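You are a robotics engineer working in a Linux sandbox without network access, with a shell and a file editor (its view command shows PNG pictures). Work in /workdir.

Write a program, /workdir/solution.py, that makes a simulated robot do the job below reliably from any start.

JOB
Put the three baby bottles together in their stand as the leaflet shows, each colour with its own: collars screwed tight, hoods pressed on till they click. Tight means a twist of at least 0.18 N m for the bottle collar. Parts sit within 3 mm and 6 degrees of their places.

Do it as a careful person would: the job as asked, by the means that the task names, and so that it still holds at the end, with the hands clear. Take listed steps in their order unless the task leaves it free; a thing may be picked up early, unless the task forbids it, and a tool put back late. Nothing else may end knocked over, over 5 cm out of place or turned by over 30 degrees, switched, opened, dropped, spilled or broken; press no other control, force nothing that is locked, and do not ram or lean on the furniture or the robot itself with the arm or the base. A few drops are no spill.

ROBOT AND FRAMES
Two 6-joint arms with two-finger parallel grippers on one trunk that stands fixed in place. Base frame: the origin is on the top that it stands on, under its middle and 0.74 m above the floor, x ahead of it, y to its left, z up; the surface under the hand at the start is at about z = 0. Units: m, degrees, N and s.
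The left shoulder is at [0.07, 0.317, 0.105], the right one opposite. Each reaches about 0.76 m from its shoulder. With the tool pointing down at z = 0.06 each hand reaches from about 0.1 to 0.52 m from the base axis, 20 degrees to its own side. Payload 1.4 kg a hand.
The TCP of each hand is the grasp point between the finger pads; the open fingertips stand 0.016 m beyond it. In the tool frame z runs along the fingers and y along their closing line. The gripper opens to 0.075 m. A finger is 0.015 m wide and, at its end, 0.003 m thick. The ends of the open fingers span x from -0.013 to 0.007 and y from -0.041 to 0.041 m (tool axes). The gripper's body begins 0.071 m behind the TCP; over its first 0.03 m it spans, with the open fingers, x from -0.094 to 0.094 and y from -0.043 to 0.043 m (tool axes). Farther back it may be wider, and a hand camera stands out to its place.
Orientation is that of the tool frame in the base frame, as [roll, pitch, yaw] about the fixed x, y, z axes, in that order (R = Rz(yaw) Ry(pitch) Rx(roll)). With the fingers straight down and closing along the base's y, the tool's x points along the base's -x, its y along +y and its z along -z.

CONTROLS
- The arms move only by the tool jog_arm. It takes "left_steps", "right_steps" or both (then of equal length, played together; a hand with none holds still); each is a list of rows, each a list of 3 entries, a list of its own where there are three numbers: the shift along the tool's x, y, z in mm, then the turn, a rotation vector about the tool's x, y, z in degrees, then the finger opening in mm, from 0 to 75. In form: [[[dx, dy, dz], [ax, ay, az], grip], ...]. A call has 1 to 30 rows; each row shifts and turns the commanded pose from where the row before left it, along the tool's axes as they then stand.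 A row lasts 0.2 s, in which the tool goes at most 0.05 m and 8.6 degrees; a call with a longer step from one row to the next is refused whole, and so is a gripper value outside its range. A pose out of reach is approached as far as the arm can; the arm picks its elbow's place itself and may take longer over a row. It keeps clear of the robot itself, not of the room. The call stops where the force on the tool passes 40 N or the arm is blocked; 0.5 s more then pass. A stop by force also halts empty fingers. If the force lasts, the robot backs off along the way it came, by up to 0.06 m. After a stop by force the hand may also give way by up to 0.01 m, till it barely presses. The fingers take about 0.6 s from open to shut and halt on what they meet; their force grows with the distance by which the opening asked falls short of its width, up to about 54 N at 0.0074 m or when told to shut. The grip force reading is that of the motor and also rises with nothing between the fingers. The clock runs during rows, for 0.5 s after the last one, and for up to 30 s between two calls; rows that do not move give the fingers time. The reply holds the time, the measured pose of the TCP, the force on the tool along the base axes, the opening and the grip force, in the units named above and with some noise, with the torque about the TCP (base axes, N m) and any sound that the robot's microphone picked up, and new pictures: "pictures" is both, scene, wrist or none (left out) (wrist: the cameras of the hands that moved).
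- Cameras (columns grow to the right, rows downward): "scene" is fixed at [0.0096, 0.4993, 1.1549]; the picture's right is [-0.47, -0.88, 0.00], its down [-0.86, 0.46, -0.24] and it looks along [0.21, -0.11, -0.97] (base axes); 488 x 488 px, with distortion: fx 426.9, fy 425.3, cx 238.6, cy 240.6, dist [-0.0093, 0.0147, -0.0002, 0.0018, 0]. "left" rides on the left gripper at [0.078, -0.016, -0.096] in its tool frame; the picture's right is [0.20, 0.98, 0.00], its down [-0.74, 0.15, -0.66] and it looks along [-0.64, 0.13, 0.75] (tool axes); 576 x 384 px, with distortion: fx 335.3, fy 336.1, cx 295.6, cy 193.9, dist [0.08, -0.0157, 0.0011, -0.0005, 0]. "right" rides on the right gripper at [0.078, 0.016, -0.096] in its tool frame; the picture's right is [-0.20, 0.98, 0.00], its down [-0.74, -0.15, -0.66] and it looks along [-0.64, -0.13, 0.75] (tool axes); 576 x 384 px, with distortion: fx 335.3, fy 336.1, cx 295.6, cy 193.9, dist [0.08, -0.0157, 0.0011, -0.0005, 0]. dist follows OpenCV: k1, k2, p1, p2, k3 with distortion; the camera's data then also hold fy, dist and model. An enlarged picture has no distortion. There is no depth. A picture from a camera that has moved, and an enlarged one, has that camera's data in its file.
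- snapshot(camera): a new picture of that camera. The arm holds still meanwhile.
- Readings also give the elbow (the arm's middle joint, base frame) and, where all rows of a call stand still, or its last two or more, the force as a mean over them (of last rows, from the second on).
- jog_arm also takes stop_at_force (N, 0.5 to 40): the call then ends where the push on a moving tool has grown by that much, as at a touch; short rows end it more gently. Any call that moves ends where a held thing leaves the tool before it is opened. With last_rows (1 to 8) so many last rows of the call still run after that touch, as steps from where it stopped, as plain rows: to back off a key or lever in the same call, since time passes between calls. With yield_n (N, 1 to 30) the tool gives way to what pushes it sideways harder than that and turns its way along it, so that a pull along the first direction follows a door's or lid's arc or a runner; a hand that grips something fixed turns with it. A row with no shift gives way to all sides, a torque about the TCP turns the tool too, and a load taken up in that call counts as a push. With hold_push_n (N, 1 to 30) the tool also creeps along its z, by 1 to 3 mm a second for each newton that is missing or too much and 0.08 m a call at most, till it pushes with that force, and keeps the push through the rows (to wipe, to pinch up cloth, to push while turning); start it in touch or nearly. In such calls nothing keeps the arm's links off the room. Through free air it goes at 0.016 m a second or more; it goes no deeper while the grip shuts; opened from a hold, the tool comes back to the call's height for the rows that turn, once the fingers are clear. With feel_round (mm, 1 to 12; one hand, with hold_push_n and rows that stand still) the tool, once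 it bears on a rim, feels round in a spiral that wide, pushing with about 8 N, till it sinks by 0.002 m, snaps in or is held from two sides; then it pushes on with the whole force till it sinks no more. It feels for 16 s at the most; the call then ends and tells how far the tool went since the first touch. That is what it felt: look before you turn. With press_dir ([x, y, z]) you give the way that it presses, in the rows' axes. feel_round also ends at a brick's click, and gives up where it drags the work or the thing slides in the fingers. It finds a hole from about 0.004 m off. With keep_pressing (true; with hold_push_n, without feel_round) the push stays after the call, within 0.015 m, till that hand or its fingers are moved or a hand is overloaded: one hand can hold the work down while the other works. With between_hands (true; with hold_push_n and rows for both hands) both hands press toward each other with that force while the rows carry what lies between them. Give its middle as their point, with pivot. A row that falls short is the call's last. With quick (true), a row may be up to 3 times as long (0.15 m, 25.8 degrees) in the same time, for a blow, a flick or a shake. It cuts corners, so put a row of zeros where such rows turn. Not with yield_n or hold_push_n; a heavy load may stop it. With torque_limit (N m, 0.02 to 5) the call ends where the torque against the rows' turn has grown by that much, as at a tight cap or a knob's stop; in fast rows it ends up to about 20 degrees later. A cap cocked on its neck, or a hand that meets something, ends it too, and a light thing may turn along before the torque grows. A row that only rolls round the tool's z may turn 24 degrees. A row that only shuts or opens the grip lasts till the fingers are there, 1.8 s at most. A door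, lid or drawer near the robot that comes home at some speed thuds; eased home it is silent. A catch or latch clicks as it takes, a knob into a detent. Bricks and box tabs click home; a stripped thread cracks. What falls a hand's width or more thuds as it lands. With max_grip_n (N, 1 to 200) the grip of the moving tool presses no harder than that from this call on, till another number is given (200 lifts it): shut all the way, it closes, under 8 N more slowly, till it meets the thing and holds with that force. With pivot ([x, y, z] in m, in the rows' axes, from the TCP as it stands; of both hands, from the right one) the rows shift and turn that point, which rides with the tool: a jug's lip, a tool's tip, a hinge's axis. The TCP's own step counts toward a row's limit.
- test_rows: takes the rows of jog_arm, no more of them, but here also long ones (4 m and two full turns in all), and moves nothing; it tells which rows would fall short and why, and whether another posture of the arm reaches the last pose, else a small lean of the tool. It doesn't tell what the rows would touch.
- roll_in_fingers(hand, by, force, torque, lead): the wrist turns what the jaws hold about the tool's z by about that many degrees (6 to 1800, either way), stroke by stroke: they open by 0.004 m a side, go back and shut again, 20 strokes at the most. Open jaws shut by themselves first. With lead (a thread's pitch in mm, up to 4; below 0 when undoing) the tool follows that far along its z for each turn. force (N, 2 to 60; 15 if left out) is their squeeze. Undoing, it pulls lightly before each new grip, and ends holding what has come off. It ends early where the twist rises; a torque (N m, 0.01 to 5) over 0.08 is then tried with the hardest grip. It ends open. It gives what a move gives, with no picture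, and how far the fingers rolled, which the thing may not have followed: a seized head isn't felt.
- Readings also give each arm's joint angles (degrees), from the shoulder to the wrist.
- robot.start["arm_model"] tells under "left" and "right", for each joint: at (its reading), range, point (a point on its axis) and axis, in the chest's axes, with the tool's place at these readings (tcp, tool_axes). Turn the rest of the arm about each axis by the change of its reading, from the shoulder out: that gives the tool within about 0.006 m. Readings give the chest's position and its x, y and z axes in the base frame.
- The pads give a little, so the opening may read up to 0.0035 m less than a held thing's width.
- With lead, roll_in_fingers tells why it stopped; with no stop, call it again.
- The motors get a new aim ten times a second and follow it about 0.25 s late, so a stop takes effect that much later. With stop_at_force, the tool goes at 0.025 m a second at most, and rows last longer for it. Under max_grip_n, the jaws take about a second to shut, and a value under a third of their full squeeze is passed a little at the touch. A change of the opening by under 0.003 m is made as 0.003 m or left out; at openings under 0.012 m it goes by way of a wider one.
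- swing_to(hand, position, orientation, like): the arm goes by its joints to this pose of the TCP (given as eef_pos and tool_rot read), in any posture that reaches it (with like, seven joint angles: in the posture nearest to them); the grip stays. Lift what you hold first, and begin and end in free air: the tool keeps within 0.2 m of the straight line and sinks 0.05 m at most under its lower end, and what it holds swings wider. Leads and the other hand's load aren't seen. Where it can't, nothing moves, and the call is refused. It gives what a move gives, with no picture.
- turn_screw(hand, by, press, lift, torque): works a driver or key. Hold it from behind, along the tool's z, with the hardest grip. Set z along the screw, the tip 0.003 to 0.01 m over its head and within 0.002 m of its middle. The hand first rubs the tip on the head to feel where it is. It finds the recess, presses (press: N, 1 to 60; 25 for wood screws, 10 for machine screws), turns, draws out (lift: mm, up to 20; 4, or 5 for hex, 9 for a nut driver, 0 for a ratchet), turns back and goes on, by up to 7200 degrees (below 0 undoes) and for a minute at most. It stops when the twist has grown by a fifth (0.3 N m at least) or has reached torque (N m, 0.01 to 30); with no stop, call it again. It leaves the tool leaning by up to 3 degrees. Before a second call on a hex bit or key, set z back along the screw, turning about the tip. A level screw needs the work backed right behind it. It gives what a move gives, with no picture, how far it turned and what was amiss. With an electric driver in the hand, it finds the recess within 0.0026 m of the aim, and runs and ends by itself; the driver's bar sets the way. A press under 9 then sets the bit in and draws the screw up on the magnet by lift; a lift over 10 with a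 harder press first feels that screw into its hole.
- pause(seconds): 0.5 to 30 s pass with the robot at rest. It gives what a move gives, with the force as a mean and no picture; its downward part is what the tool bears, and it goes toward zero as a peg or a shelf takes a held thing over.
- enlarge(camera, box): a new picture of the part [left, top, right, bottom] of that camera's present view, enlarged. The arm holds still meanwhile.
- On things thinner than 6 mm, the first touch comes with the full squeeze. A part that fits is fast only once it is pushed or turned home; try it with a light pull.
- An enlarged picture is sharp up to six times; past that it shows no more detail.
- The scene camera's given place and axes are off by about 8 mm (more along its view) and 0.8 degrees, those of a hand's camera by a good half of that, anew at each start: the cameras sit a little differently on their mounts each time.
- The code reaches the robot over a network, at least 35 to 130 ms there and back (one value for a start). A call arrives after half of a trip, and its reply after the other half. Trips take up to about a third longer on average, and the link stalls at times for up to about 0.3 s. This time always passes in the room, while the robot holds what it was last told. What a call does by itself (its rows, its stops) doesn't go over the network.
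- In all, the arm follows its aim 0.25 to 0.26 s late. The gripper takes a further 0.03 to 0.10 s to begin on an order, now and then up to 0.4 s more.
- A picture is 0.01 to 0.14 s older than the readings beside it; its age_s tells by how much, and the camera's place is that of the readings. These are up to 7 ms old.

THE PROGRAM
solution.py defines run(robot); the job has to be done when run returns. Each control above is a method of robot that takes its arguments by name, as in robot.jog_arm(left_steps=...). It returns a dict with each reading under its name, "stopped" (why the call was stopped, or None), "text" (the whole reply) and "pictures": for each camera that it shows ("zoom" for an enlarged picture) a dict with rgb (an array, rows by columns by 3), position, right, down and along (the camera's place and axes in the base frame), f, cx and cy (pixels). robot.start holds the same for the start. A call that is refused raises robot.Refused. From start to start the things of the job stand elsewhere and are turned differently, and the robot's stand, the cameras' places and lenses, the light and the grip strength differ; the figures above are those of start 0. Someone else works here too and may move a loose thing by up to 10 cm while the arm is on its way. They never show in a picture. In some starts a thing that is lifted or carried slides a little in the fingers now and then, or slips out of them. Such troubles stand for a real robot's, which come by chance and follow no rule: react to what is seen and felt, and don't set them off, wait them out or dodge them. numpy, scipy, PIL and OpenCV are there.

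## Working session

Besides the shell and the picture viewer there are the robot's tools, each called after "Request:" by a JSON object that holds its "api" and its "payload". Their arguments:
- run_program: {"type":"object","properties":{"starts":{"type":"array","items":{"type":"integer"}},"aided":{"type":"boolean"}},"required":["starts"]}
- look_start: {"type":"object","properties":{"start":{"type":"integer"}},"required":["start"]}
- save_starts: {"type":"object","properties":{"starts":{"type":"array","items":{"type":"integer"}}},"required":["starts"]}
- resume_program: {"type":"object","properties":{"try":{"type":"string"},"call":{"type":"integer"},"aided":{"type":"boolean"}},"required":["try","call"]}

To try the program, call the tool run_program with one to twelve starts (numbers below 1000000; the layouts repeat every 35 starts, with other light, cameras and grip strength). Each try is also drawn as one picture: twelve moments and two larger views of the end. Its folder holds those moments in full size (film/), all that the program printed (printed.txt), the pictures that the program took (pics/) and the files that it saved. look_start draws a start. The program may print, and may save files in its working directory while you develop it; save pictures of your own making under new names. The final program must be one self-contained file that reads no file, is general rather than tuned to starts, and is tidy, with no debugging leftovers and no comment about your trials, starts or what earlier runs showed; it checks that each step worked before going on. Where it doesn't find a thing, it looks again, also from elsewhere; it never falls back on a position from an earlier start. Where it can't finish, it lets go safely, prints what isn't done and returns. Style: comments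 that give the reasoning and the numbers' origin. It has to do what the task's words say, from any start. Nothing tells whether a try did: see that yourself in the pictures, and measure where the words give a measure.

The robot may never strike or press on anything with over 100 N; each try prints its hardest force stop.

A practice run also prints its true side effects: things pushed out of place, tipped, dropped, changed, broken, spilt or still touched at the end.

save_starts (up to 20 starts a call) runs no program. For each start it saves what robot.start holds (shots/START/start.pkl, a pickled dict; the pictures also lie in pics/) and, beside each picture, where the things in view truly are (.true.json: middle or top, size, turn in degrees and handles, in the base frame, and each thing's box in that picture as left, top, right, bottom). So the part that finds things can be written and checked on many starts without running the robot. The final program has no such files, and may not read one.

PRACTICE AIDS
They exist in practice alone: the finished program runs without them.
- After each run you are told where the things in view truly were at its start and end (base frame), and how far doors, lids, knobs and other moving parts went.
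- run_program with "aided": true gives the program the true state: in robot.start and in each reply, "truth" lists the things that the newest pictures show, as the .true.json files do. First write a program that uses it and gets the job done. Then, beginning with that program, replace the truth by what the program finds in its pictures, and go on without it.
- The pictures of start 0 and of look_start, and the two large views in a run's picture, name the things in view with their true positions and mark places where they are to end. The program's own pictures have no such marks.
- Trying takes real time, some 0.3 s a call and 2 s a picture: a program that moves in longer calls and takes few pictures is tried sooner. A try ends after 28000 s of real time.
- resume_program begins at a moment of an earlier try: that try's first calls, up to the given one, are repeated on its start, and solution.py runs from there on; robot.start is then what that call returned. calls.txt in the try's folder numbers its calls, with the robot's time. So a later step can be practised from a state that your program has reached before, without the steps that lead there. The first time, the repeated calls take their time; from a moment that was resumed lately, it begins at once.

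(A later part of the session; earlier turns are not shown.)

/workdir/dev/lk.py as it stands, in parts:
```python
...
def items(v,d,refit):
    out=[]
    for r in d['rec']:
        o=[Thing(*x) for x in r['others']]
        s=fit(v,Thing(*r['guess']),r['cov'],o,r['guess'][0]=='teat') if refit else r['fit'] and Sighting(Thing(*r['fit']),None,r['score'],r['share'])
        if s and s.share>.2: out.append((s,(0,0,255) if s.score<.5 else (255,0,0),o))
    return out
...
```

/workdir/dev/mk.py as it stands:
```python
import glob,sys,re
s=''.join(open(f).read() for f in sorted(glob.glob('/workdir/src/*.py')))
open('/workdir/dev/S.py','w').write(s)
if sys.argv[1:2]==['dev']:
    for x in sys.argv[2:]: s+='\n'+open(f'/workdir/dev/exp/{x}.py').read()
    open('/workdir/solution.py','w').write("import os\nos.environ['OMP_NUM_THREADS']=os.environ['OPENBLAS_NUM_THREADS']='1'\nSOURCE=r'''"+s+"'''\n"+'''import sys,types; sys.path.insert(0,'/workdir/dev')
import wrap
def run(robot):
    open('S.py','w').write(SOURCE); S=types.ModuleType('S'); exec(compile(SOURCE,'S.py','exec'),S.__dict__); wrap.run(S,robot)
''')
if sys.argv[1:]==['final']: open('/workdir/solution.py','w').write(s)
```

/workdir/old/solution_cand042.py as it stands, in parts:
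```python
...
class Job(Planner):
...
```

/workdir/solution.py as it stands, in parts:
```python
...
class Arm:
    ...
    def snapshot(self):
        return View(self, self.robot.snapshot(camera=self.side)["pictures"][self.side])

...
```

View /workdir/runs/042_start2034/film.png

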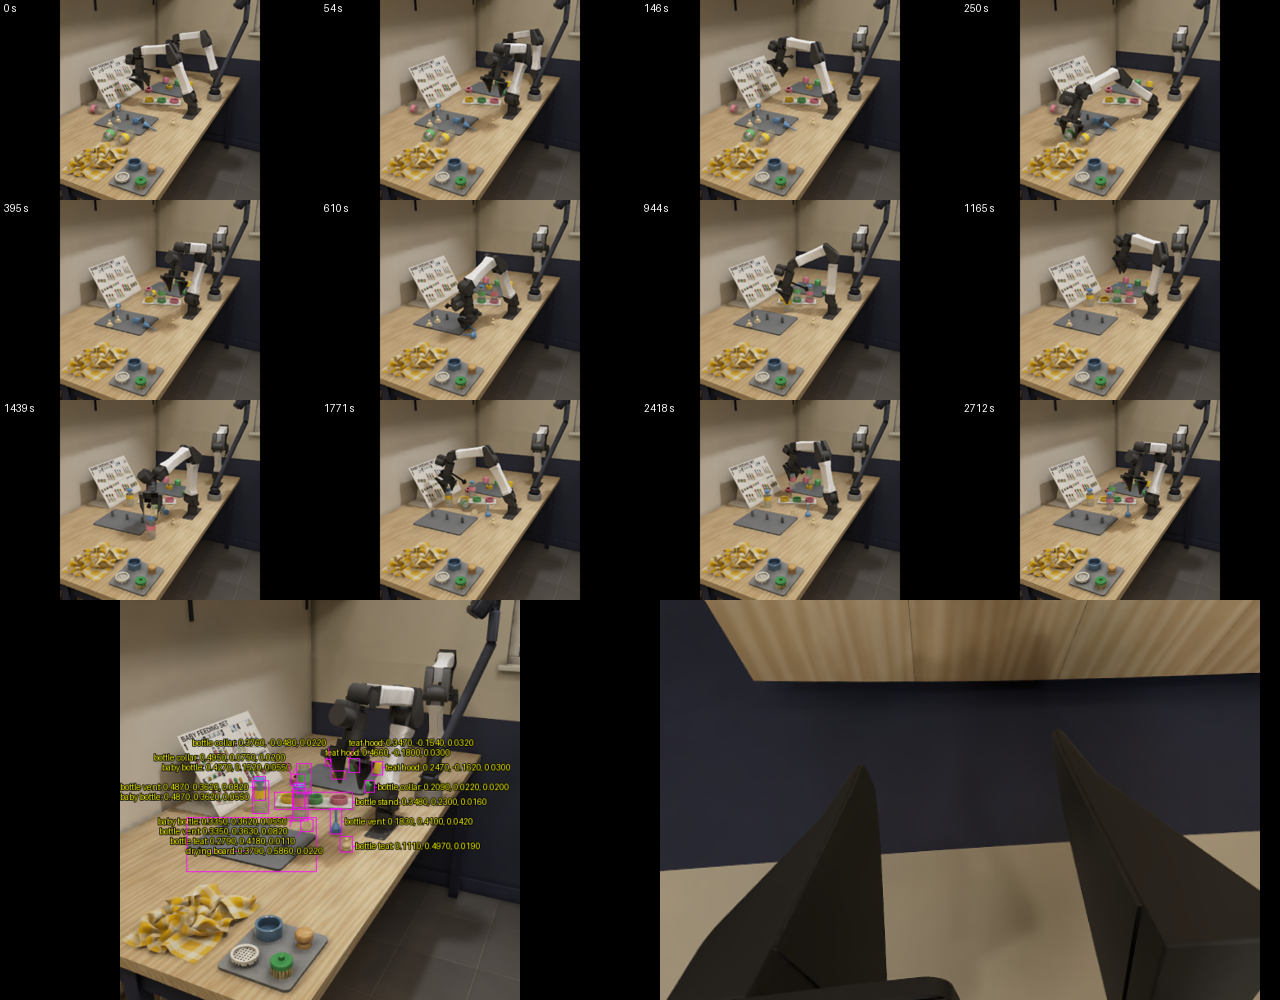

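```bash
cd /workdir; sed -n 1,20p runs/042_start2034/calls.txt; cat dev/wrap.py; ls dev dev/exp
```

```text
1 1.9 s jog_arm
2 5.3 s jog_arm
3 7.1 s jog_arm
4 10.5 s jog_arm
5 14.4 s jog_arm
6 14.5 s snapshot
7 17.0 s jog_arm
8 17.1 s snapshot
9 20.4 s jog_arm
10 20.5 s snapshot
11 23.1 s jog_arm
12 23.2 s snapshot
13 26.1 s jog_arm
14 26.2 s snapshot
15 32.1 s jog_arm
16 32.3 s snapshot
17 42.3 s jog_arm
18 45.9 s jog_arm
19 46.0 s snapshot
20 48.3 s jog_arm
"dev wrapper: logs calls, sightings and truth comparisons"
import os,sys,time,traceback,pickle,builtins
import numpy as np
from base import Log
HALF=dict(bottle=.055,vent=.0415,teat=.0185,collar=.0135,hood=.0235,ring=.0115)
def plain(t): return (t.kind,t.colour,t.place.copy(),t.axis.copy(),t.dent.copy())
def instrument(S,r,out,looks):
    np.set_printoptions(precision=2,suppress=True,linewidth=220)
    import cv2; cv2.setNumThreads(1)
    G={}
    def w(*a): out.write(f'[{r.n} {r.last["time_s"]:.0f}s] '+' '.join(map(str,a))+'\n'); out.flush()
    def pr(*a):
        w(*a)
        if str(a[0]).startswith(('trouble','given','not done')):
            G['troubles']=G.get('troubles',0)+1
            if G['troubles']<3 and str(a[0]).startswith('trouble'): builtins.print(r.n,str(a[0])[9:90])
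    S.print=pr
    def truth(t):
        p=t.carried(*t.holder.pose()) if t.holder else t; c=p.at(HALF[t.kind])
        o=[x for x in r.last.get('truth',[]) if x['name'].split()[-1]==t.kind]
        if not o: return ''
        x=min(o,key=lambda x:S.norm(x['centre']-c)); e=(c-x['centre'])*1000
        return f' e({e[0]:.1f},{e[1]:.1f},{e[2]:.1f}) t{S.deg(np.arccos(p.axis[2])):.0f}/{x.get("tilt",0)}' if S.norm(e)<60 else ''
    fit=S.fit; track=S.World.track; study=S.World.study
    def fit_(view,guess,cov,others=(),*a):
        s=fit(view,guess,cov,others,*a); G.setdefault('fits',[]).append((guess,s,others)); G.setdefault('covs',[]).append(cov); return s
    def track_(self,view,thing):
        G['fits']=[]; G['covs']=[]; s=track(self,view,thing); G['seen'].append((thing,s,*G['fits'][0])); g,f,o=G['fits'][0]
        G['rec'].append(dict(guess=plain(g),cov=G['covs'][0],fit=f and plain(f.thing),score=f and f.score,share=f and f.share,others=[plain(x) for x in o],res=s,held=bool(thing.holder),seated=thing.seated)); return s
    def study_(self,view,*a):
        G['seen']=[]; G['rec']=[]; before=list(self.things); shown=study(self,view,*a); f=sys._getframe(1); names=[]
        while f and len(names)<4 and f.f_code.co_name not in('assemble','run'): names.append(f.f_code.co_name); f=f.f_back
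        w('  look',view.arm.side[0],view.n if view.n!=r.n else '','<'.join([x for x in names[1:] if x not in('g','add_part')][:2]),' '.join(f'{t.colour[0]}{t.kind[0]}{"*"*bool(t.holder)}{s.score*100:.0f}/{s.share*10:.0f}{"" if sc else "!" if sc==0 else "?"}'+(truth(t) if (t.holder or t is G.get("part") or t is G.get("top")) and t in self.things else '') for t,sc,g,s,o in G['seen'] if s and s.share>.25),
          *[f'+{t}{t.middle()}' for t in self.things if t not in before],*[f'-{t}' for t in before if t not in self.things])
        a=view.arm; pickle.dump(dict(n=view.n,side=a.side,faults=a.faults,mount=a.mount,wood=a.wood,motors=view.motors,slack=view.slack,opening=view.opening,rec=G['rec'],where=names[1:],things=[(plain(t),t.holder and t.holder.side,t.seated,t.credit) for t in self.things]),looks); looks.flush()
        return shown
    vi=S.View.__init__
    def vi_(self,*a): vi(self,*a); self.n=r.n
    S.View.__init__=vi_
    play=S.Arm.play
    def play_(self,aims,*a,**k):
        aims=list(aims); rec=dict(side=self.side,n=r.n+1,aim0=self.aim.copy(),m0=self.motors.copy(),aims=np.array(aims),k=k,by=sys._getframe(1).f_code.co_name,rest=k.get('rest',2))
        x=play(self,aims,*a,**k); rec.update(aim1=self.aim.copy(),m1=self.motors.copy(),ok=x,F=self.reading('ft_force')); pickle.dump(rec,plays); plays.flush()
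        if 'torque_limit' in k: w('  turn F',rec['F'],'T',self.reading('ft_torque'),'STOP'*('torque' in self.halt) or self.halt[:60],self.heard[-40:])
        if rec['by']=='push_down' and k.get('rest')==3: w('  press F',rec['F'],self.halt[:60],self.heard[-40:])
        return x
    S.Arm.play=play_; plays=open(os.path.dirname(os.path.abspath(looks.name))+'/plays.pkl','wb')
    route=S.route
    def route_(arm,q1,room,*a):
        t=time.process_time(); ok=False
        try: x=route(arm,q1,room,*a); ok=x; return x
        finally:
            t=time.process_time()-t
            if not ok or len(ok)>1: pickle.dump(dict(n=r.n,side=arm.side,q0=arm.posture(),q1=q1,foot=arm.foot(),balls=arm.balls(),faults=arm.faults,room=room.__dict__,way=ok,t=t),open('routes.pkl','ab'))
    S.route=route_
    S.fit=fit_; S.World.track=track_; S.World.study=study_
    def trace(name,fn):
        f=getattr(S.Job,name)
        def g(self,*a,**k):
            t=time.process_time(); G['job']=self; fn(self,a,None); x=f(self,*a,**k); fn(self,a,(x,time.process_time()-t)); return x
        setattr(S.Job,name,g)
    def cg(s,a,x):
        G['part']=a[0]; G['top']=a[1][-1]
        if x and x[0]: (arm,grip,R,sp),t=x; len(a)>2 or w("grip"+" SNUG"*(sp<.01),a[0],a[0].middle(),'axis',a[0].axis,arm.side,'lean',round(S.lean_of(grip)),'h',round(1000*S.height_of(grip)),'q',S.deg(S.inverse(arm.foot(),*S.tool_for(grip,a[0].place,a[0].axis,R))).round(),f'{t:.1f}s')
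    trace('choose_grip',cg)
    trace('choose_push',lambda s,a,x: x and w('nudge',a[0],a[0].middle(),'axis',a[0].axis,x[0][0].side,'from',x[0][2],'to',x[0][3],'z',x[0][1][:,2],f'{x[1]:.1f}s'))
    trace('push_down',lambda s,a,x: x or a[0].seated or w('tap',a[0]))
    trace('back_out',lambda s,a,x: w('back_out',a[0].pose()[0]))
    trace('put',lambda s,a,x: x or w('put',a[0].load,'lean',round(S.lean_of(a[0].load)),'open',a[0].opening,'q',S.deg(S.inverse(a[0].foot(),*S.tool_for(a[0].load,S.seat_of(a[1],a[0].load.kind),S.UP,a[2]))).round()))
    trace('set_down',lambda s,a,x: x or w('set_down',a[0].load))
    def lg(s,a,x):
        if not x: p,R=a[0].pose(); l=a[0].load; w('let_go off',(p+R@l.place-a[1])*1000,'F',a[0].reading('ft_force'),(a[0].reply['stopped'] or '')[:50])
    trace('let_go',lg)
    def st(s,a,x):
        G['part']=a[0]
        if x: base=S.base_of(a[1],a[0].kind); w('sits',x[0],(a[0].middle()-base.at(S.HANDLING[a[0].kind].seat+S.MIDDLE[a[0].kind]))*1000,'tilt',round(S.deg(np.arccos(a[0].axis[2])),1))
    trace('sits',st)
    def cs(s,a,x):
        G['part']=a[0][-1]
        if x: w('stroke',x[0][0].side,round(S.lean_of(x[0][1])),S.deg(x[0][2]))
    trace('choose_stroke',cs)
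    trace('survey',lambda s,a,x: x and w('survey',f'{x[1]:.0f}s cpu','leaflet',np.array(s.leaflet),'pegs',np.array(s.pegs).ravel(),'missing',s.world.missing(),len(s.world.things)))
    trace('survey',lambda s,a,x: x and pickle.dump(dict(means=[np.float16(s.table.mean(i)) for i in range(3)],leaflet=s.leaflet,pegs=s.pegs,things=[plain(t) for t in s.world.things]),open('table.pkl','wb')))
    return G
def run(S,robot):
    r=Log(robot); t0=time.time(); out=open('trace.txt','w'); G=instrument(S,r,out,open('looks.pkl','wb'))
    try: S.run(r)
    except Exception: traceback.print_exc(file=out); traceback.print_exc(limit=-3,file=sys.stdout)
    import resource; j=G.get('job'); print('END',j and [j.stage(s) for s in j.stacks.values()],'MB',resource.getrusage(0).ru_maxrss//1024,'troubles',G.get('troubles',0),'calls',r.n,'robot',round(r.last['time_s']),'wall',round(time.time()-t0),'cpu',round(time.process_time()))
dev:
S.py
__pycache__
aims.py
audit.py
base.py
cache.py
cl.py
disc.py
ed.py
ends.py
err.py
exp
fing.py
hello.py
kin0.py
lk.py
mk.py
mont.py
moved.py
msgs.py
ov.py
plan.py
plan2.py
plan3.py
plan4.py
pp.sh
prof.py
reach.py
replay.py
sees.py
seq.py
stiff.py
stops.py
sv.py
t.py
t2.py
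tb.py
tb.sh
tb_make.py
tb_show.py
teat_make.py
teat_show.py
teat_test.py
tr.sh
truths.py
tx.py
vis0.py
wrap.py
xp.py

dev/exp:
bybase.py
drop.py
escape.py
guard.py
noise.py
plate.py
poke.py
squash.py
stand.py
```

```bash
cd /workdir
cat dev/moved.py; cat dev/base.py | sed -n '/class Log/,$p'; cat dev/exp/stand.py; cat > dev/exp/stop.py <<'EOF'
_rec=Job.recover
def _recover(self,trouble):
    if 'ring is no longer' in str(trouble) or self.arms[0].robot.n>720: raise RuntimeError('dev stop')
    return _rec(self,trouble)
Job.recover=_recover
_os=Job.open_steps
def _open(self): return [s for s in _os(self) if s[0]<4]
Job.open_steps=_open
EOF
python3 dev/mk.py dev stop
```

```text
"jumps of things in truth that were not near a hand"
import sys; sys.path.insert(0,'/workdir/dev')
from lk import *
for run in sorted(glob.glob(f'/workdir/runs/{sys.argv[1]}_*')):
    try: L=load(run)
    except Exception as e: continue
    st=[t['centre']+[t['yaw']] for n,name,k,d in L for t in d.get('truth') or [] if t['name']=='bottle stand']
    st=np.array(st)
    if len(st): print(run[-13:], 'stand range',np.ptp(st,axis=0).round(3))
class Log:
    def __init__(s,robot): s.robot=robot; s.start=robot.start; s.Refused=robot.Refused; s.n=0; s.f=open('log.pkl','wb'); s.put('start',{},robot.start); s.last=dict(robot.start)
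    def put(s,name,k,r):
        d={a:b for a,b in r.items() if a!='pictures'}
        d['pictures']={c:{a:(b if a!='rgb' else cv2.imencode('.png',b)[1]) for a,b in p.items()} for c,p in (r.get('pictures') or {}).items()}
        pickle.dump((s.n,name,k,d),s.f); s.f.flush()
    def __getattr__(s,name):
        def f(**k):
            s.n+=1; r=getattr(s.robot,name)(**k); s.put(name,k,r); s.last.update(r); return r
        return f
def load(run):
    out=[]; f=open(f'{run}/log.pkl','rb')
    while True:
        try: out.append(pickle.load(f))
        except EOFError: return out
class Arm:
    def __init__(s,robot,side): s.r=robot; s.side=side; s.grip=75; s.sync()
    def pose(s): return np.array(s.r.last[s.side+'_eef_pos']),Rot.from_euler('xyz',s.r.last[s.side+'_tool_rot'],degrees=True).as_matrix()
    def q(s): return canon(s.side,s.r.last[s.side+'_joint angles'])
    def sync(s): s.p,s.R=s.pose()
    def play(s,poses,still=0,**k):
        rows=[]
        for p,R in poses:
            rows.append([(1000*s.R.T@(p-s.p)).tolist(),deg(rv(s.R.T@R)).tolist(),s.grip]); s.p,s.R=p,R
        rows+=[[[0,0,0],[0,0,0],s.grip]]*still
        for i in range(0,len(rows),30):
            r=s.r.jog_arm(**{s.side+'_steps':rows[i:i+30]},**k)
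            if r['stopped']: print('STOP',r['stopped']); s.sync(); break
        return r
    def line(s,p,R=None,step=.03,ang=7,**k):
        R=s.R if R is None else R; p=np.array(p,float); w=rv(s.R.T@R)
        n=int(max(np.linalg.norm(p-s.p)/step,deg(np.linalg.norm(w))/ang))+1
        return s.play([(s.p+(p-s.p)*t,s.R@ex(w*t)) for t in np.arange(1,n+1)/n],**k)
    def joints(s,q,**k):
        q0=ik(s.side,s.p,s.R)
        if q0 is None: q0=s.q()
        n=1
        while True:
            P=[fk(s.side,q0+(q-q0)*t) for t in np.arange(n+1)/n]
            if all(np.linalg.norm(a[0]-b[0])<.04 and deg(np.linalg.norm(rv(a[1].T@b[1])))<7.5 for a,b in zip(P,P[1:])): break
            n+=1
        return s.play(P[1:],**k)
    def err(s):
        p,R=s.pose(); return (1000*(p-s.p)).round(1),deg(rv(R@s.R.T)).round(2)
CAM={'left':(np.array([.078,-.016,-.096]),np.array([[0.203, 0.979, 0.0], [-0.738, 0.153, -0.657], [-0.644, 0.133, 0.754]]).T),
     'right':(np.array([.078,.016,-.096]),np.array([[-0.203, 0.979, 0.0], [-0.738, -0.153, -0.657], [-0.644, -0.133, 0.754]]).T)}
def proj(pic,X):
    v=(np.atleast_2d(X)-pic['position'])@np.array([pic['right'],pic['down'],pic['along']]).T
    x=v[:,:2]/v[:,2:]
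    if 'dist' in pic:
        r2=(x*x).sum(1,keepdims=True); x=x*(1+pic['dist'][0]*r2+pic['dist'][1]*r2*r2)
    return x*pic['f']+[pic['cx'],pic['cy']]

def getpic(d,c=None):
    p=dict(d['pictures'][c] if c else list(d['pictures'].values())[0]); p['rgb']=cv2.imdecode(p['rgb'],1); return p

_put=Job.put; _rng=np.random.default_rng(); _seen=Counter()
_todo={(k,int(_rng.integers(1,4))) for k in _rng.choice(['bottle','vent','teat','collar','hood'],3,replace=False)}
def put_(self,arm,stack,R):
    part=arm.load; _seen[part.kind]+=1; how=HANDLING[part.kind]
    if (part.kind,_seen[part.kind]) in _todo:
        for _ in range(200):
            off=about(2,_rng.uniform(0,6.3))[:,0]*_rng.uniform(.008,.06)
            place=seat_of(stack,part.kind)+off+(how.clear+_rng.uniform(0,.02))*UP; axis=about(2,_rng.uniform(0,6.3))@about(1,_rng.uniform(0,.35))@UP
            p,RR=tool_for(part,place,axis,R); q=inverse(arm.foot(),p[None],RR)
            if arm.leeway(q)[0]>.08 and self.room(arm).gap_at(arm.foot(),q,arm.balls())[0]>.008: break
        else: return _put(self,arm,stack,R)
        self.go(arm,q[0])
        g=arm.grip; arm.set_grip(min(arm.opening+.012,OPEN)); arm.play([],rest=3); arm.set_grip(g,12)
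        print('DROP',part,off,axis)
        raise Trouble(f'dropped {part.kind} on purpose')
    return _put(self,arm,stack,R)
Job.put=put_
```

Request:
{"api": "run_program", "payload": {"starts": [2034], "aided": true}}

```text
start 2034: the program ran to its end; ended at 778 s after 442 calls; force stops 0; side effects: none; picture: runs/043_start2034/film.png
truly, at the start (base frame, m): bottle stand middle [0.312, 0.228, 0.016], turned 19.0 degrees; baby bottle middle [0.622, 0.563, 0.026], turned 98.0 degrees; bottle vent middle [0.203, 0.614, 0.017], turned 90.0 degrees; bottle teat middle [0.111, 0.497, 0.019], turned -24.0 degrees; baby bottle middle [0.349, 0.788, 0.026], turned -173.0 degrees; bottle vent middle [0.305, 0.569, 0.02], turned 9.0 degrees; bottle teat middle [0.429, 0.683, 0.027], turned 124.0 degrees; baby bottle middle [0.254, 0.787, 0.026], turned -8.0 degrees; bottle vent middle [0.513, 0.469, 0.016], turned 38.0 degrees; bottle teat middle [0.413, 0.622, 0.027], turned -90.0 degrees; bottle collar middle [0.495, 0.075, 0.02], turned 41.0 degrees; teat hood middle [0.466, -0.18, 0.03], turned 60.0 degrees; teat hood middle [0.347, -0.154, 0.032], turned 25.0 degrees; bottle collar middle [0.376, -0.048, 0.022], turned 113.0 degrees; teat hood middle [0.247, -0.162, 0.03], turned 89.0 degrees; leaflet middle [0.668, 0.269, 0.133], turned -90.0 degrees
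truly, at the end (base frame, m): bottle stand middle [0.312, 0.228, 0.016], turned 19.0 degrees; baby bottle middle [0.229, 0.201, 0.064], turned -120.0 degrees; bottle vent middle [0.396, 0.256, 0.091], turned 91.0 degrees; baby bottle middle [0.312, 0.228, 0.064], turned 91.0 degrees; bottle vent middle [0.312, 0.228, 0.091], turned -114.0 degrees; bottle teat middle [0.396, 0.256, 0.147], turned 65.0 degrees; baby bottle middle [0.396, 0.256, 0.064], turned 138.0 degrees; bottle vent middle [0.229, 0.201, 0.091], turned 102.0 degrees; bottle teat middle [0.312, 0.228, 0.147], turned -148.0 degrees; bottle collar middle [0.495, 0.075, 0.02], turned 41.0 degrees; teat hood middle [0.466, -0.18, 0.03], turned 60.0 degrees; bottle collar middle [0.209, 0.022, 0.02], turned -127.0 degrees; bottle collar middle [0.376, -0.048, 0.022], turned 113.0 degrees; teat hood middle [0.247, -0.162, 0.03], turned 89.0 degrees; drying board middle [0.377, 0.585, 0.022], turned -90.0 degrees
END [4.0, 4.0, 4.0] MB 237 troubles 3 calls 442 robot 778 wall 663 cpu 61
```

```bash
cd /workdir; cp old/solution_run038.py solution.py; grep -nE "trouble|placed|sits|let_go|grip |put |tap" runs/043_start2034/trace.txt | cut -c1-200; grep -c . runs/042_start2034/calls.txt; python3 dev/moved.py 043
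```

```text
55:[112 241s] grip green bottle [0.35 0.8  0.03] axis [-0.12  0.99  0.01] left lean 120 h 68 q [ 59.  52.  55.  43. -11. -37.] 1.6s
61:[129 270s] let_go off [0. 0. 0.] F [ 0.1 -0.1  5.7] 
64:[134 278s] grip pink bottle [0.64 0.56 0.02] axis [ 0.99  0.13 -0.02] left lean 130 h 16 q [32. 51. 60. 35. 22. 14.] 1.1s
70:[151 309s] let_go off [0. 0. 0.] F [-0.8  1.7  2.9] 
73:[157 321s] grip yellow bottle [0.26 0.8  0.03] axis [0.13 0.99 0.  ] left lean 115 h 68 q [ 67.  49.  58.  49.  -6. -14.] 1.3s
79:[172 349s] let_go off [0. 0. 0.] F [-1.  -0.5  0.5] 
82:[177 356s] grip green bottle [0.36 0.36 0.02] axis [0.01 1.   0.01] left lean 55 h 68 q [ 33.  31. 101.  69.  28. -50.] 0.3s
86:[186 372s] put green bottle lean 55 open 0.0508 q [ 11.  -6. 129.  57.  55.  90.]
90:[194 385s] let_go off [ 0.22 -2.16 -0.55] F [-2.   0.4  5.7] 
91:[197 388s]   look l  sits<accept gh92/7 pc90/5 yh91/10 yb97/5 gb63/3 e(1.1,-2.4,0.6) t2/0
92:[197 388s] sits True [ 0.58 -1.5   0.75] tilt 2.2
93:[197 388s] green bottle placed
95:[200 398s] grip pink bottle [ 0.24 -0.3   0.03] axis [ 0.01 -1.    0.01] right lean 55 h 68 q [-33.  11. 130.  60. -28.  51.] 0.3s
99:[209 410s] put pink bottle lean 55 open 0.0508 q [ 69.  23. 104.  -2.  -1.  -1.]
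105:[223 428s] let_go off [0.5  0.49 1.47] F [-0.2 -0.7  0.5] 
106:[226 431s]   look r  sits<accept bv76/10 bv85/10 gb87/7
107:[229 442s]   look l  inspect<sits pr79/6 pc93/5 yr79/9 gr94/6 bv71/10 yb82/10 gb80/9 pb78/10 e(1.0,-1.0,1.9) t2/0
108:[229 442s] sits True [ 1.51 -0.35  0.8 ] tilt 1.5
109:[229 442s] pink bottle placed
111:[231 445s] grip yellow bottle [0.42 0.15 0.02] axis [-0.39 -0.92  0.01] left lean 55 h 68 q [-42.  40.  85.  67. -32.  67.] 0.3s
115:[241 462s] put yellow bottle lean 55 open 0.0508 q [ 12.  14. 109.  60.  55.  93.]
119:[248 472s] let_go off [ 0.93 -0.93 -0.96] F [ 0.9 -0.1  4.4] 
120:[251 476s]   look l  sits<accept gh93/9 yc95/10 yb85/4 e(0.4,-2.3,-0.9) t2/0
121:[251 476s] sits True [ 1.38 -1.13 -0.1 ] tilt 2.0
122:[251 476s] yellow bottle placed
124:[254 484s] grip blue vent [0.31 0.59 0.02] axis [-0.04  0.98  0.2 ] left lean 70 h 75 q [ 60.  38.  79.  66.  13. -30.] 0.2s
128:[263 497s] put blue vent lean 66 open 0.0353 q [ 16. -17. 133.  52.  65.  76.]
132:[271 509s] let_go off [ 1.8  -1.87 10.6 ] F [1.8 2.2 0.7] 
133:[274 513s]   look l  sits<accept 
134:[276 517s]   look l  inspect<sits pc89/10 gr77/3 bv87/7 e(1.0,-0.9,-0.9) t0/0 gb66/10 e(-0.2,-0.9,0.2) t1/0 yb72/8
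135:[276 517s] sits True [ 0.07  0.23 -1.11] tilt 0.2
136:[276 517s] blue vent placed
138:[278 520s] grip blue vent [0.22 0.61 0.02] axis [ 0.96 -0.    0.29] left lean -80 h 75 q [  72.   25.   97.   65.   10. -105.] 3.5s
144:[294 555s] let_go off [0. 0. 0.] F [0.8 0.6 0.8] 
147:[299 566s] grip blue vent [0.53 0.45 0.01] axis [ 0.61 -0.79  0.09] left lean -90 h 36 q [  28.   47.   64.   68.    5. -100.] 2.7s
153:[315 595s] let_go off [0. 0. 0.] F [-1.1  0.   1.1] 
156:[320 604s] grip blue vent [0.45 0.39 0.01] axis [-0.37  0.9   0.24] left lean 45 h 75 q [ 33.  36.  92.  58.  31. -78.] 0.2s
160:[329 616s] put blue vent lean 46 open 0.0353 q [-55. -44. 138.  55. -37. -46.]
165:[338 628s] let_go off [-1.41 -1.42  8.64] F [-0.4 -0.3  2. ] 
166:[341 632s]   look l  sits<accept pc86/6 bv96/4 yb86/3
167:[343 635s]   look l  inspect<sits gc81/6 gh91/10 pr86/3 pc91/10 yc89/10 bv89/7 e(0.3,-0.9,1.3) t1/0 gb78/7 pb74/9 e(0.3,-0.4,1.2) t1/0
168:[343 635s] sits True [-0.76 -0.44  0.12] tilt 1.1
169:[343 635s] blue vent placed
171:[345 639s] grip blue vent [0.3  0.36 0.02] axis [0.   0.98 0.21] left lean 50 h 75 q [ 39.  21. 115.  63.  21. -48.] 0.3s
175:[354 653s] put blue vent lean 50 open 0.0353 q [ -7. -21. 134.  17.   3.   3.]
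179:[361 663s] let_go off [ 0.9  -0.65  9.42] F [0.6 0.6 1.1] 
180:[364 666s]   look l  sits<accept 
181:[366 671s]   look l  inspect<sits pc87/5 yr78/6 bv86/4 bv90/7 e(0.5,-0.4,-2.6) t2/0 yb62/10 e(-0.0,-0.9,-1.5) t1/0
182:[366 671s] sits True [ 0.28  0.27 -1.16] tilt 1.8
183:[366 671s] blue vent placed
185:[368 674s] grip beige teat [0.41 0.62 0.02] axis [0.02 0.   1.  ] left lean 25 h 31 q [42. 33. 82. 41.  0.  2.] 0.1s
189:[378 688s] put beige teat lean 25 open 0.0105 q [-16. -16. 111.  60.   1.   3.]
194:[389 700s] let_go off [1.03 0.45 1.85] F [ 1.2 -1.2  2.9] 
195:[392 703s]   look l  sits<accept pc84/10 yc97/3 bv94/5 yb85/10 bt84/5 e(1.5,-0.8,0.1) t1/0
196:[392 703s] sits True [0.27 0.22 0.19] tilt 1.0
197:[392 703s] beige teat placed
199:[394 706s] grip beige teat [0.11 0.5  0.01] axis [-0.06 -0.01  1.  ] left lean 20 h 31 q [ 74. -14. 135.  58. -17. -92.] 0.1s
203:[406 724s] put beige teat lean 16 open 0.0098 q [-31. -22. 113.  73.  -1.  -8.]
207:[413 736s] let_go off [1.02 0.83 0.72] F [ 1.2 -0.6  6. ] 
208:[416 740s]   look l  sits<accept gh95/5 pc87/4 ph86/10 yc96/10 gr88/4 bv98/3 gb74/10 yb76/6 bt84/7 bt88/10 e(0.7,0.3,2.2) t1/0
209:[416 740s] sits True [-1.04  0.47  0.93] tilt 1.0
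210:[416 740s] beige teat placed
212:[418 746s] grip beige teat [0.43 0.68 0.02] axis [0.02 0.   1.  ] left lean 25 h 31 q [46. 48. 57. 51. -0.  1.] 0.1s
216:[429 761s] put beige teat lean 25 open 0.0101 q [-8. -1. 99. 57.  1.  4.]
221:[438 771s] let_go off [ 1.64 -0.21  1.77] F [1.9 0.6 2.4] 
222:[441 774s]   look l  sits<accept pc94/5 bt88/5 e(0.5,-0.9,-0.9) t1/0
223:[441 774s] sits True [-0.56  0.78  0.96] tilt 1.2
224:[441 774s] beige teat placed
1553
043_start2034 stand range [0. 0. 0. 0.]
```

```bash
cd /workdir; awk 'NR>100 && NR<560 {printf "%s:%d%s%s ", $1, $2, substr($4,1,1), (NF>4? "[" $5 $6 $7 $8 "]":"")}' runs/042_start2034/calls.txt; echo; ls runs/043_start2034; ls runs | grep -v '^st_' | tail -5
```

```text
101:218j 102:218s 103:226j 104:226s 105:229j 106:229s 107:236j 108:236s 109:241j 110:241s 111:242j 112:243j 113:246j 114:247j 115:247s 116:248j 117:249j 118:252j 119:252j 120:254j 121:254s 122:259j 123:260j 124:261j 125:265j 126:265s 127:271j 128:271s 129:273j 130:274j 131:277j 132:277s 133:278j 134:280j 135:281j 136:283j 137:283s 138:291j 139:292j 140:292s 141:294j 142:295j 143:297j 144:299j 145:300j 146:302j 147:302s 148:309j 149:310j 150:310s 151:315j 152:315s 153:317j 154:318j 155:320j 156:320s 157:322j 158:323j 159:325j 160:326j 161:328j 162:328s 163:335j 164:335s 165:337j 166:339j 167:340j 168:342j 169:342s 170:345j 171:345s 172:351j 173:351s 174:354j 175:354s 176:358j 177:358s 178:359j 179:362j 180:362s 181:364j 182:365j 183:367j 184:367s 185:373j 186:373s 187:375j 188:376j 189:376s 190:377j 191:377s 192:379j 193:381j 194:382j 195:384j 196:384s 197:390j 198:391s 199:394j 200:398j 201:398s 202:401j 203:401s 204:403j 205:406j 206:410j 207:410s 208:417j 209:418j 210:419s 211:420j 212:423j 213:423s 214:425j 215:426j 216:428j 217:428s 218:433j 219:433s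 220:434j 221:434s 222:435j 223:436s 224:437j 225:437s 226:440j 227:441j 228:443j 229:443s 230:449j 231:452j 232:452s 233:454j 234:454s 235:460j 236:460s 237:462j 238:465j 239:465s 240:467j 241:468j 242:470j 243:470s 244:475j 245:475s 246:477j 247:479j 248:480j 249:482j 250:482s 251:485j 252:485s 253:488j 254:488s 255:490j 256:493j 257:493s 258:495j 259:496j 260:498j 261:498s 262:505j 263:505s 264:506j 265:506s 266:508j 267:508s 268:511j 269:512j 270:514j 271:514s 272:520j 273:524j 274:524s 275:528j 276:528s 277:529j 278:532j 279:532s 280:533j 281:534j 282:536j 283:537j 284:539j 285:539s 286:545j 287:545s 288:546j 289:546s 290:548j 291:548s 292:550j 293:551j 294:554j 295:554s 296:557j 297:558s 298:561j 299:561s 300:569j 301:569s 302:570j 303:571j 304:574j 305:574s 306:575j 307:578j 308:578j 309:580j 310:580s 311:587j 312:587s 313:589j 314:591j 315:593j 316:594j 317:596j 318:596s 319:598j 320:598s 321:605j 322:605s 323:607j 324:609j 325:609s 326:612j 327:613j 328:615j 329:615s 330:619j 331:619s 332:621j 333:621s 334:623j 335:624j 336:624s 337:625j 338:626j 339:626s 340:628j 341:630j 342:632j 343:632s 344:634j 345:638j 346:638s 347:640j 348:640s 349:648j 350:649j 351:653j 352:656j 353:657j 354:660j 355:662j 356:667j 357:667s 358:671j 359:671s 360:673j 361:675j 362:675s 363:678j 364:678j 365:680j 366:681s 367:687j 368:687s 369:689j 370:690j 371:691j 372:691s 373:692j 374:692s 375:694j 376:695j 377:695s 378:697j 379:698j 380:699j 381:699s 382:701j 383:702j 384:703j 385:703s 386:704j 387:705j 388:706j 389:706s 390:708j 391:709j 392:710j 393:711j 394:713j 395:714j 396:715j 397:716j 398:716s 399:718j 400:720j 401:721j 402:722j 403:723j 404:723s 405:725j 406:726j 407:727j 408:727s 409:728j 410:729j 411:730j 412:730s 413:732j 414:733j 415:734j 416:734s 417:735j 418:736j 419:737j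 420:738j 421:740j 422:741j 423:742j 424:744j 425:750j 426:750s 427:751s 428:753j 429:755j 430:756j 431:758j 432:758s 433:763j 434:763s 435:771j 436:771s 437:772j 438:775j 439:775s 440:777j 441:778j 442:780j 443:780s 444:788j 445:789j 446:789s 447:791j 448:792j 449:793j 450:795j 451:796j 452:798j 453:798s 454:805j 455:808j 456:808s 457:811j 458:811s 459:814j 460:814s 461:815j 462:818j 463:818s 464:819j 465:821j 466:822j 467:824j 468:824s 469:830j 470:830s 471:831j 472:831s 473:833j 474:834s 475:835j 476:835s 477:836j 478:838j 479:840j 480:840s 481:846j 482:850j 483:850s 484:850s 485:853j 486:853s 487:858j 488:858s 489:860j 490:863j 491:863s 492:865j 493:867j 494:868j 495:870j 496:870s 497:870s 498:873j 499:873s 500:873s 501:875j 502:877j 503:880j 504:880s 505:880s 506:882j 507:884j 508:887j 509:887s 510:887s 511:889j 512:890j 513:891j 514:893j 515:894j 516:896j 517:896s 518:899j 519:899s 520:902j 521:902s 522:905j 523:907j 524:907s 525:911j 526:911j 527:913j 528:913s 529:916j 530:916s 531:918j 532:919j 533:919s 534:920j 535:920s 536:921j 537:923j 538:924j 539:925j 540:925s 541:926j 542:927j 543:929j 544:930j 545:930s 546:931j 547:932j 548:934j 549:935j 550:937j 551:939j 552:939s 553:941j 554:942j 555:944j 556:945j 557:947j 558:947s 559:951j 
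S.py
calls.txt
film
film.png
log.pkl
looks.pkl
pics
plays.pkl
printed.txt
routes.pkl
solution.py
table.pkl
trace.txt
042_start2033
042_start2034
042_start2043
043_start2034
cache17.pkl
```

```bash
cd /workdir; cat > dev/peek.py <<'EOF'
def run(robot):
    r=robot.snapshot(camera='scene'); l=robot.snapshot(camera='left')
    print({k:v for k,v in robot.start.items() if k.startswith('left') or k in('time_s','stopped')})
    for x in (r,l):
        for t in x.get('truth',[]):
            if t['name'].split()[-1] in('stand','bottle','vent'): print(t['name'],t['centre'],t.get('yaw'),t.get('tilt'))
EOF
cp dev/peek.py solution.py
```

```text
(no output)
```

Request:
{"api": "resume_program", "payload": {"try": "042_start2034", "call": 424, "aided": true}}

```text
start 2034: the program ran to its end; ended at 745 s after 2 calls; force stops 0; side effects: feeder vent2 is still touched; picture: runs/044_start2034/film.png
truly, at the start (base frame, m): bottle stand middle [0.312, 0.228, 0.016], turned 19.0 degrees; baby bottle middle [0.622, 0.563, 0.026], turned 98.0 degrees; bottle vent middle [0.203, 0.614, 0.017], turned 90.0 degrees; bottle teat middle [0.111, 0.497, 0.019], turned -24.0 degrees; baby bottle middle [0.349, 0.788, 0.026], turned -173.0 degrees; bottle vent middle [0.305, 0.569, 0.02], turned 9.0 degrees; bottle teat middle [0.429, 0.683, 0.027], turned 124.0 degrees; baby bottle middle [0.254, 0.787, 0.026], turned -8.0 degrees; bottle vent middle [0.513, 0.469, 0.016], turned 38.0 degrees; bottle teat middle [0.413, 0.622, 0.027], turned -90.0 degrees; bottle collar middle [0.495, 0.075, 0.02], turned 41.0 degrees; teat hood middle [0.466, -0.18, 0.03], turned 60.0 degrees; teat hood middle [0.347, -0.154, 0.032], turned 25.0 degrees; bottle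 collar middle [0.376, -0.048, 0.022], turned 113.0 degrees; teat hood middle [0.247, -0.162, 0.03], turned 89.0 degrees; leaflet middle [0.668, 0.269, 0.133], turned -90.0 degrees
truly, at the end (base frame, m): bottle stand middle [0.312, 0.229, 0.016], turned 18.0 degrees; baby bottle middle [0.229, 0.202, 0.064], turned -121.0 degrees; bottle vent middle [0.411, 0.255, 0.093], turned 26.0 degrees; bottle teat middle [0.111, 0.497, 0.019], turned -24.0 degrees; baby bottle middle [0.312, 0.23, 0.064], turned 7.0 degrees; bottle vent middle [0.313, 0.23, 0.091], turned -115.0 degrees; bottle teat middle [0.431, 0.685, 0.027], turned 125.0 degrees; baby bottle middle [0.405, 0.256, 0.068], turned 130.0 degrees; bottle vent middle [0.376, 0.263, 0.207], turned 84.0 degrees; bottle teat middle [0.416, 0.624, 0.027], turned -89.0 degrees; bottle collar middle [0.495, 0.075, 0.02], turned 41.0 degrees; teat hood middle [0.466, -0.18, 0.03], turned 60.0 degrees; bottle collar middle [0.209, 0.022, 0.02], turned -127.0 degrees; teat hood middle [0.347, -0.154, 0.032], turned 25.0 degrees; bottle collar middle [0.376, -0.048, 0.022], turned 113.0 degrees; teat hood middle [0.247, -0.162, 0.03], turned 89.0 degrees
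{'stopped': None, 'time_s': 744.4, 'left_eef_pos': [0.4043, 0.2574, 0.2181], 'left_tool_rot': [179.6, 51.8, 169.8], 'left_ft_force': [-0.8, -0.2, -0.8], 'left_mean force': [-1.61, 0.52, -1.47], 'left_ft_torque': [-0.04, -0.06, 0.0], 'left_opening': 0.035, 'left_gripper_force': 11.9, 'left_joint angles': [6.1, -18.3, 0.0, 111.6, 34.8, 87.2, -2.5], 'left_elbow': [-0.0019, 0.3071, 0.3561], "left joints allow a turn about the tool's z of": [120.0, -120.0]}
bottle stand [0.312, 0.229, 0.016] 18.0 0
baby bottle [0.229, 0.202, 0.064] -121.0 0
bottle vent [0.411, 0.255, 0.093] 26.0 13
baby bottle [0.312, 0.23, 0.064] 7.0 0
bottle vent [0.313, 0.23, 0.091] -115.0 0
baby bottle [0.405, 0.256, 0.068] 130.0 13
bottle vent [0.376, 0.263, 0.207] 84.0 68
bottle stand [0.312, 0.229, 0.016] 18.0 0
baby bottle [0.229, 0.202, 0.064] -121.0 0
bottle vent [0.411, 0.255, 0.093] 26.0 13
baby bottle [0.312, 0.23, 0.064] 7.0 0
bottle vent [0.313, 0.23, 0.091] -115.0 0
baby bottle [0.405, 0.256, 0.068] 130.0 13
bottle vent [0.376, 0.263, 0.207] 84.0 68
```

```bash
cd /workdir; cp old/solution_run038.py solution.py; ls runs/044_start2034 runs/044_start2034/*/ | head -50; head -5 runs/044_start2034/calls.txt
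```

```text
runs/044_start2034:
calls.txt
film
film.png
pics
printed.txt
solution.py

runs/044_start2034/film/:
00_0s.png
01_23s.png
02_66s.png
03_95s.png
04_129s.png
05_166s.png
06_250s.png
07_315s.png
08_395s.png
09_490s.png
10_688s.png
11_745s.png

runs/044_start2034/pics/:
473_scene.json
473_scene.png
474_left.json
474_left.png
1 1.9 s jog_arm
2 5.3 s jog_arm
3 7.1 s jog_arm
4 10.5 s jog_arm
5 14.4 s jog_arm
```

View /workdir/runs/044_start2034/film.png

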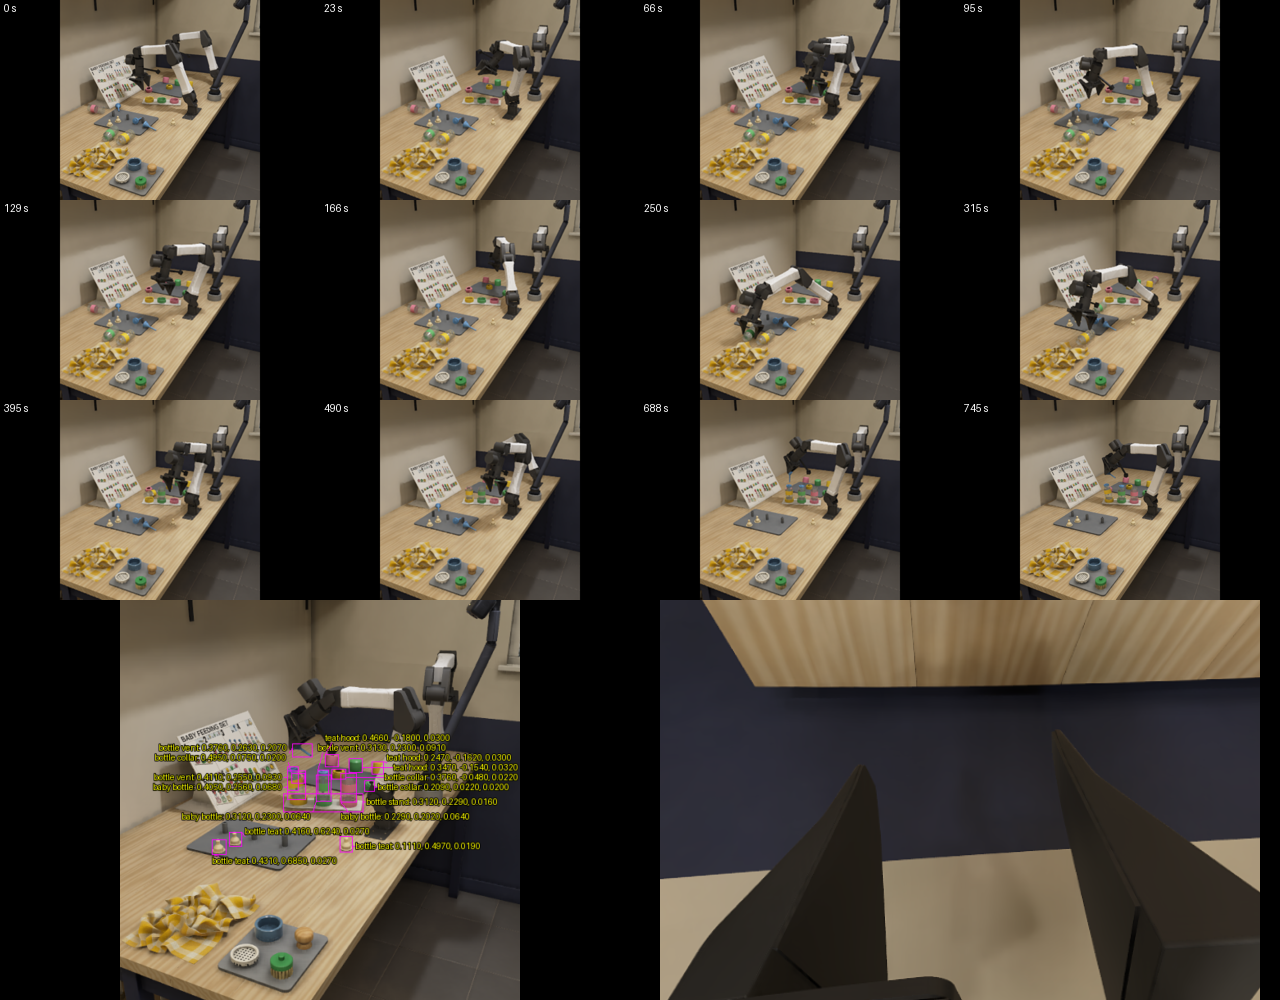

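```bash
cd /workdir; cp dev/peek.py solution.py
```

```text
(no output)
```

Request:
{"api": "resume_program", "payload": {"try": "042_start2034", "call": 346, "aided": true}}

```text
start 2034: the program ran to its end; ended at 638 s after 2 calls; force stops 0; side effects: none; picture: runs/045_start2034/film.png
truly, at the start (base frame, m): bottle stand middle [0.312, 0.228, 0.016], turned 19.0 degrees; baby bottle middle [0.622, 0.563, 0.026], turned 98.0 degrees; bottle vent middle [0.203, 0.614, 0.017], turned 90.0 degrees; bottle teat middle [0.111, 0.497, 0.019], turned -24.0 degrees; baby bottle middle [0.349, 0.788, 0.026], turned -173.0 degrees; bottle vent middle [0.305, 0.569, 0.02], turned 9.0 degrees; bottle teat middle [0.429, 0.683, 0.027], turned 124.0 degrees; baby bottle middle [0.254, 0.787, 0.026], turned -8.0 degrees; bottle vent middle [0.513, 0.469, 0.016], turned 38.0 degrees; bottle teat middle [0.413, 0.622, 0.027], turned -90.0 degrees; bottle collar middle [0.495, 0.075, 0.02], turned 41.0 degrees; teat hood middle [0.466, -0.18, 0.03], turned 60.0 degrees; teat hood middle [0.347, -0.154, 0.032], turned 25.0 degrees; bottle collar middle [0.376, -0.048, 0.022], turned 113.0 degrees; teat hood middle [0.247, -0.162, 0.03], turned 89.0 degrees; leaflet middle [0.668, 0.269, 0.133], turned -90.0 degrees
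truly, at the end (base frame, m): bottle stand middle [0.312, 0.229, 0.016], turned 19.0 degrees; baby bottle middle [0.229, 0.201, 0.064], turned -121.0 degrees; bottle vent middle [0.395, 0.257, 0.091], turned 32.0 degrees; bottle teat middle [0.111, 0.497, 0.019], turned -24.0 degrees; baby bottle middle [0.312, 0.229, 0.064], turned 7.0 degrees; bottle vent middle [0.312, 0.229, 0.091], turned -115.0 degrees; bottle teat middle [0.431, 0.685, 0.027], turned 125.0 degrees; baby bottle middle [0.395, 0.257, 0.064], turned 135.0 degrees; bottle vent middle [0.168, 0.69, 0.012], turned -87.0 degrees; bottle teat middle [0.416, 0.624, 0.027], turned -89.0 degrees; bottle collar middle [0.495, 0.075, 0.02], turned 41.0 degrees; teat hood middle [0.466, -0.18, 0.03], turned 60.0 degrees; bottle collar middle [0.209, 0.022, 0.02], turned -127.0 degrees; teat hood middle [0.347, -0.154, 0.032], turned 25.0 degrees; bottle collar middle [0.376, -0.048, 0.022], turned 113.0 degrees; teat hood middle [0.247, -0.162, 0.03], turned 89.0 degrees
{'stopped': None, 'time_s': 638.1, 'left_eef_pos': [0.3683, 0.2587, 0.2996], 'left_tool_rot': [-123.5, -5.3, -78.8], 'left_ft_force': [0.1, 0.4, 2.2], 'left_ft_torque': [0.01, 0.09, -0.04], 'left_opening': 0.0749, 'left_gripper_force': 0.1, 'left_joint angles': [5.9, -34.1, 0.0, 113.3, 44.8, 101.3, 103.9], 'left_elbow': [-0.0667, 0.3131, 0.3238]}
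bottle stand [0.312, 0.229, 0.016] 19.0 0
baby bottle [0.229, 0.201, 0.064] -121.0 0
bottle vent [0.395, 0.257, 0.091] 32.0 0
baby bottle [0.312, 0.229, 0.064] 7.0 0
bottle vent [0.312, 0.229, 0.091] -115.0 0
baby bottle [0.395, 0.257, 0.064] 135.0 0
bottle vent [0.168, 0.69, 0.012] -87.0 78
bottle stand [0.312, 0.229, 0.016] 19.0 0
baby bottle [0.229, 0.201, 0.064] -121.0 0
bottle vent [0.395, 0.257, 0.091] 32.0 0
baby bottle [0.312, 0.229, 0.064] 7.0 0
bottle vent [0.312, 0.229, 0.091] -115.0 0
baby bottle [0.395, 0.257, 0.064] 135.0 0
bottle vent [0.168, 0.69, 0.012] -87.0 78
```

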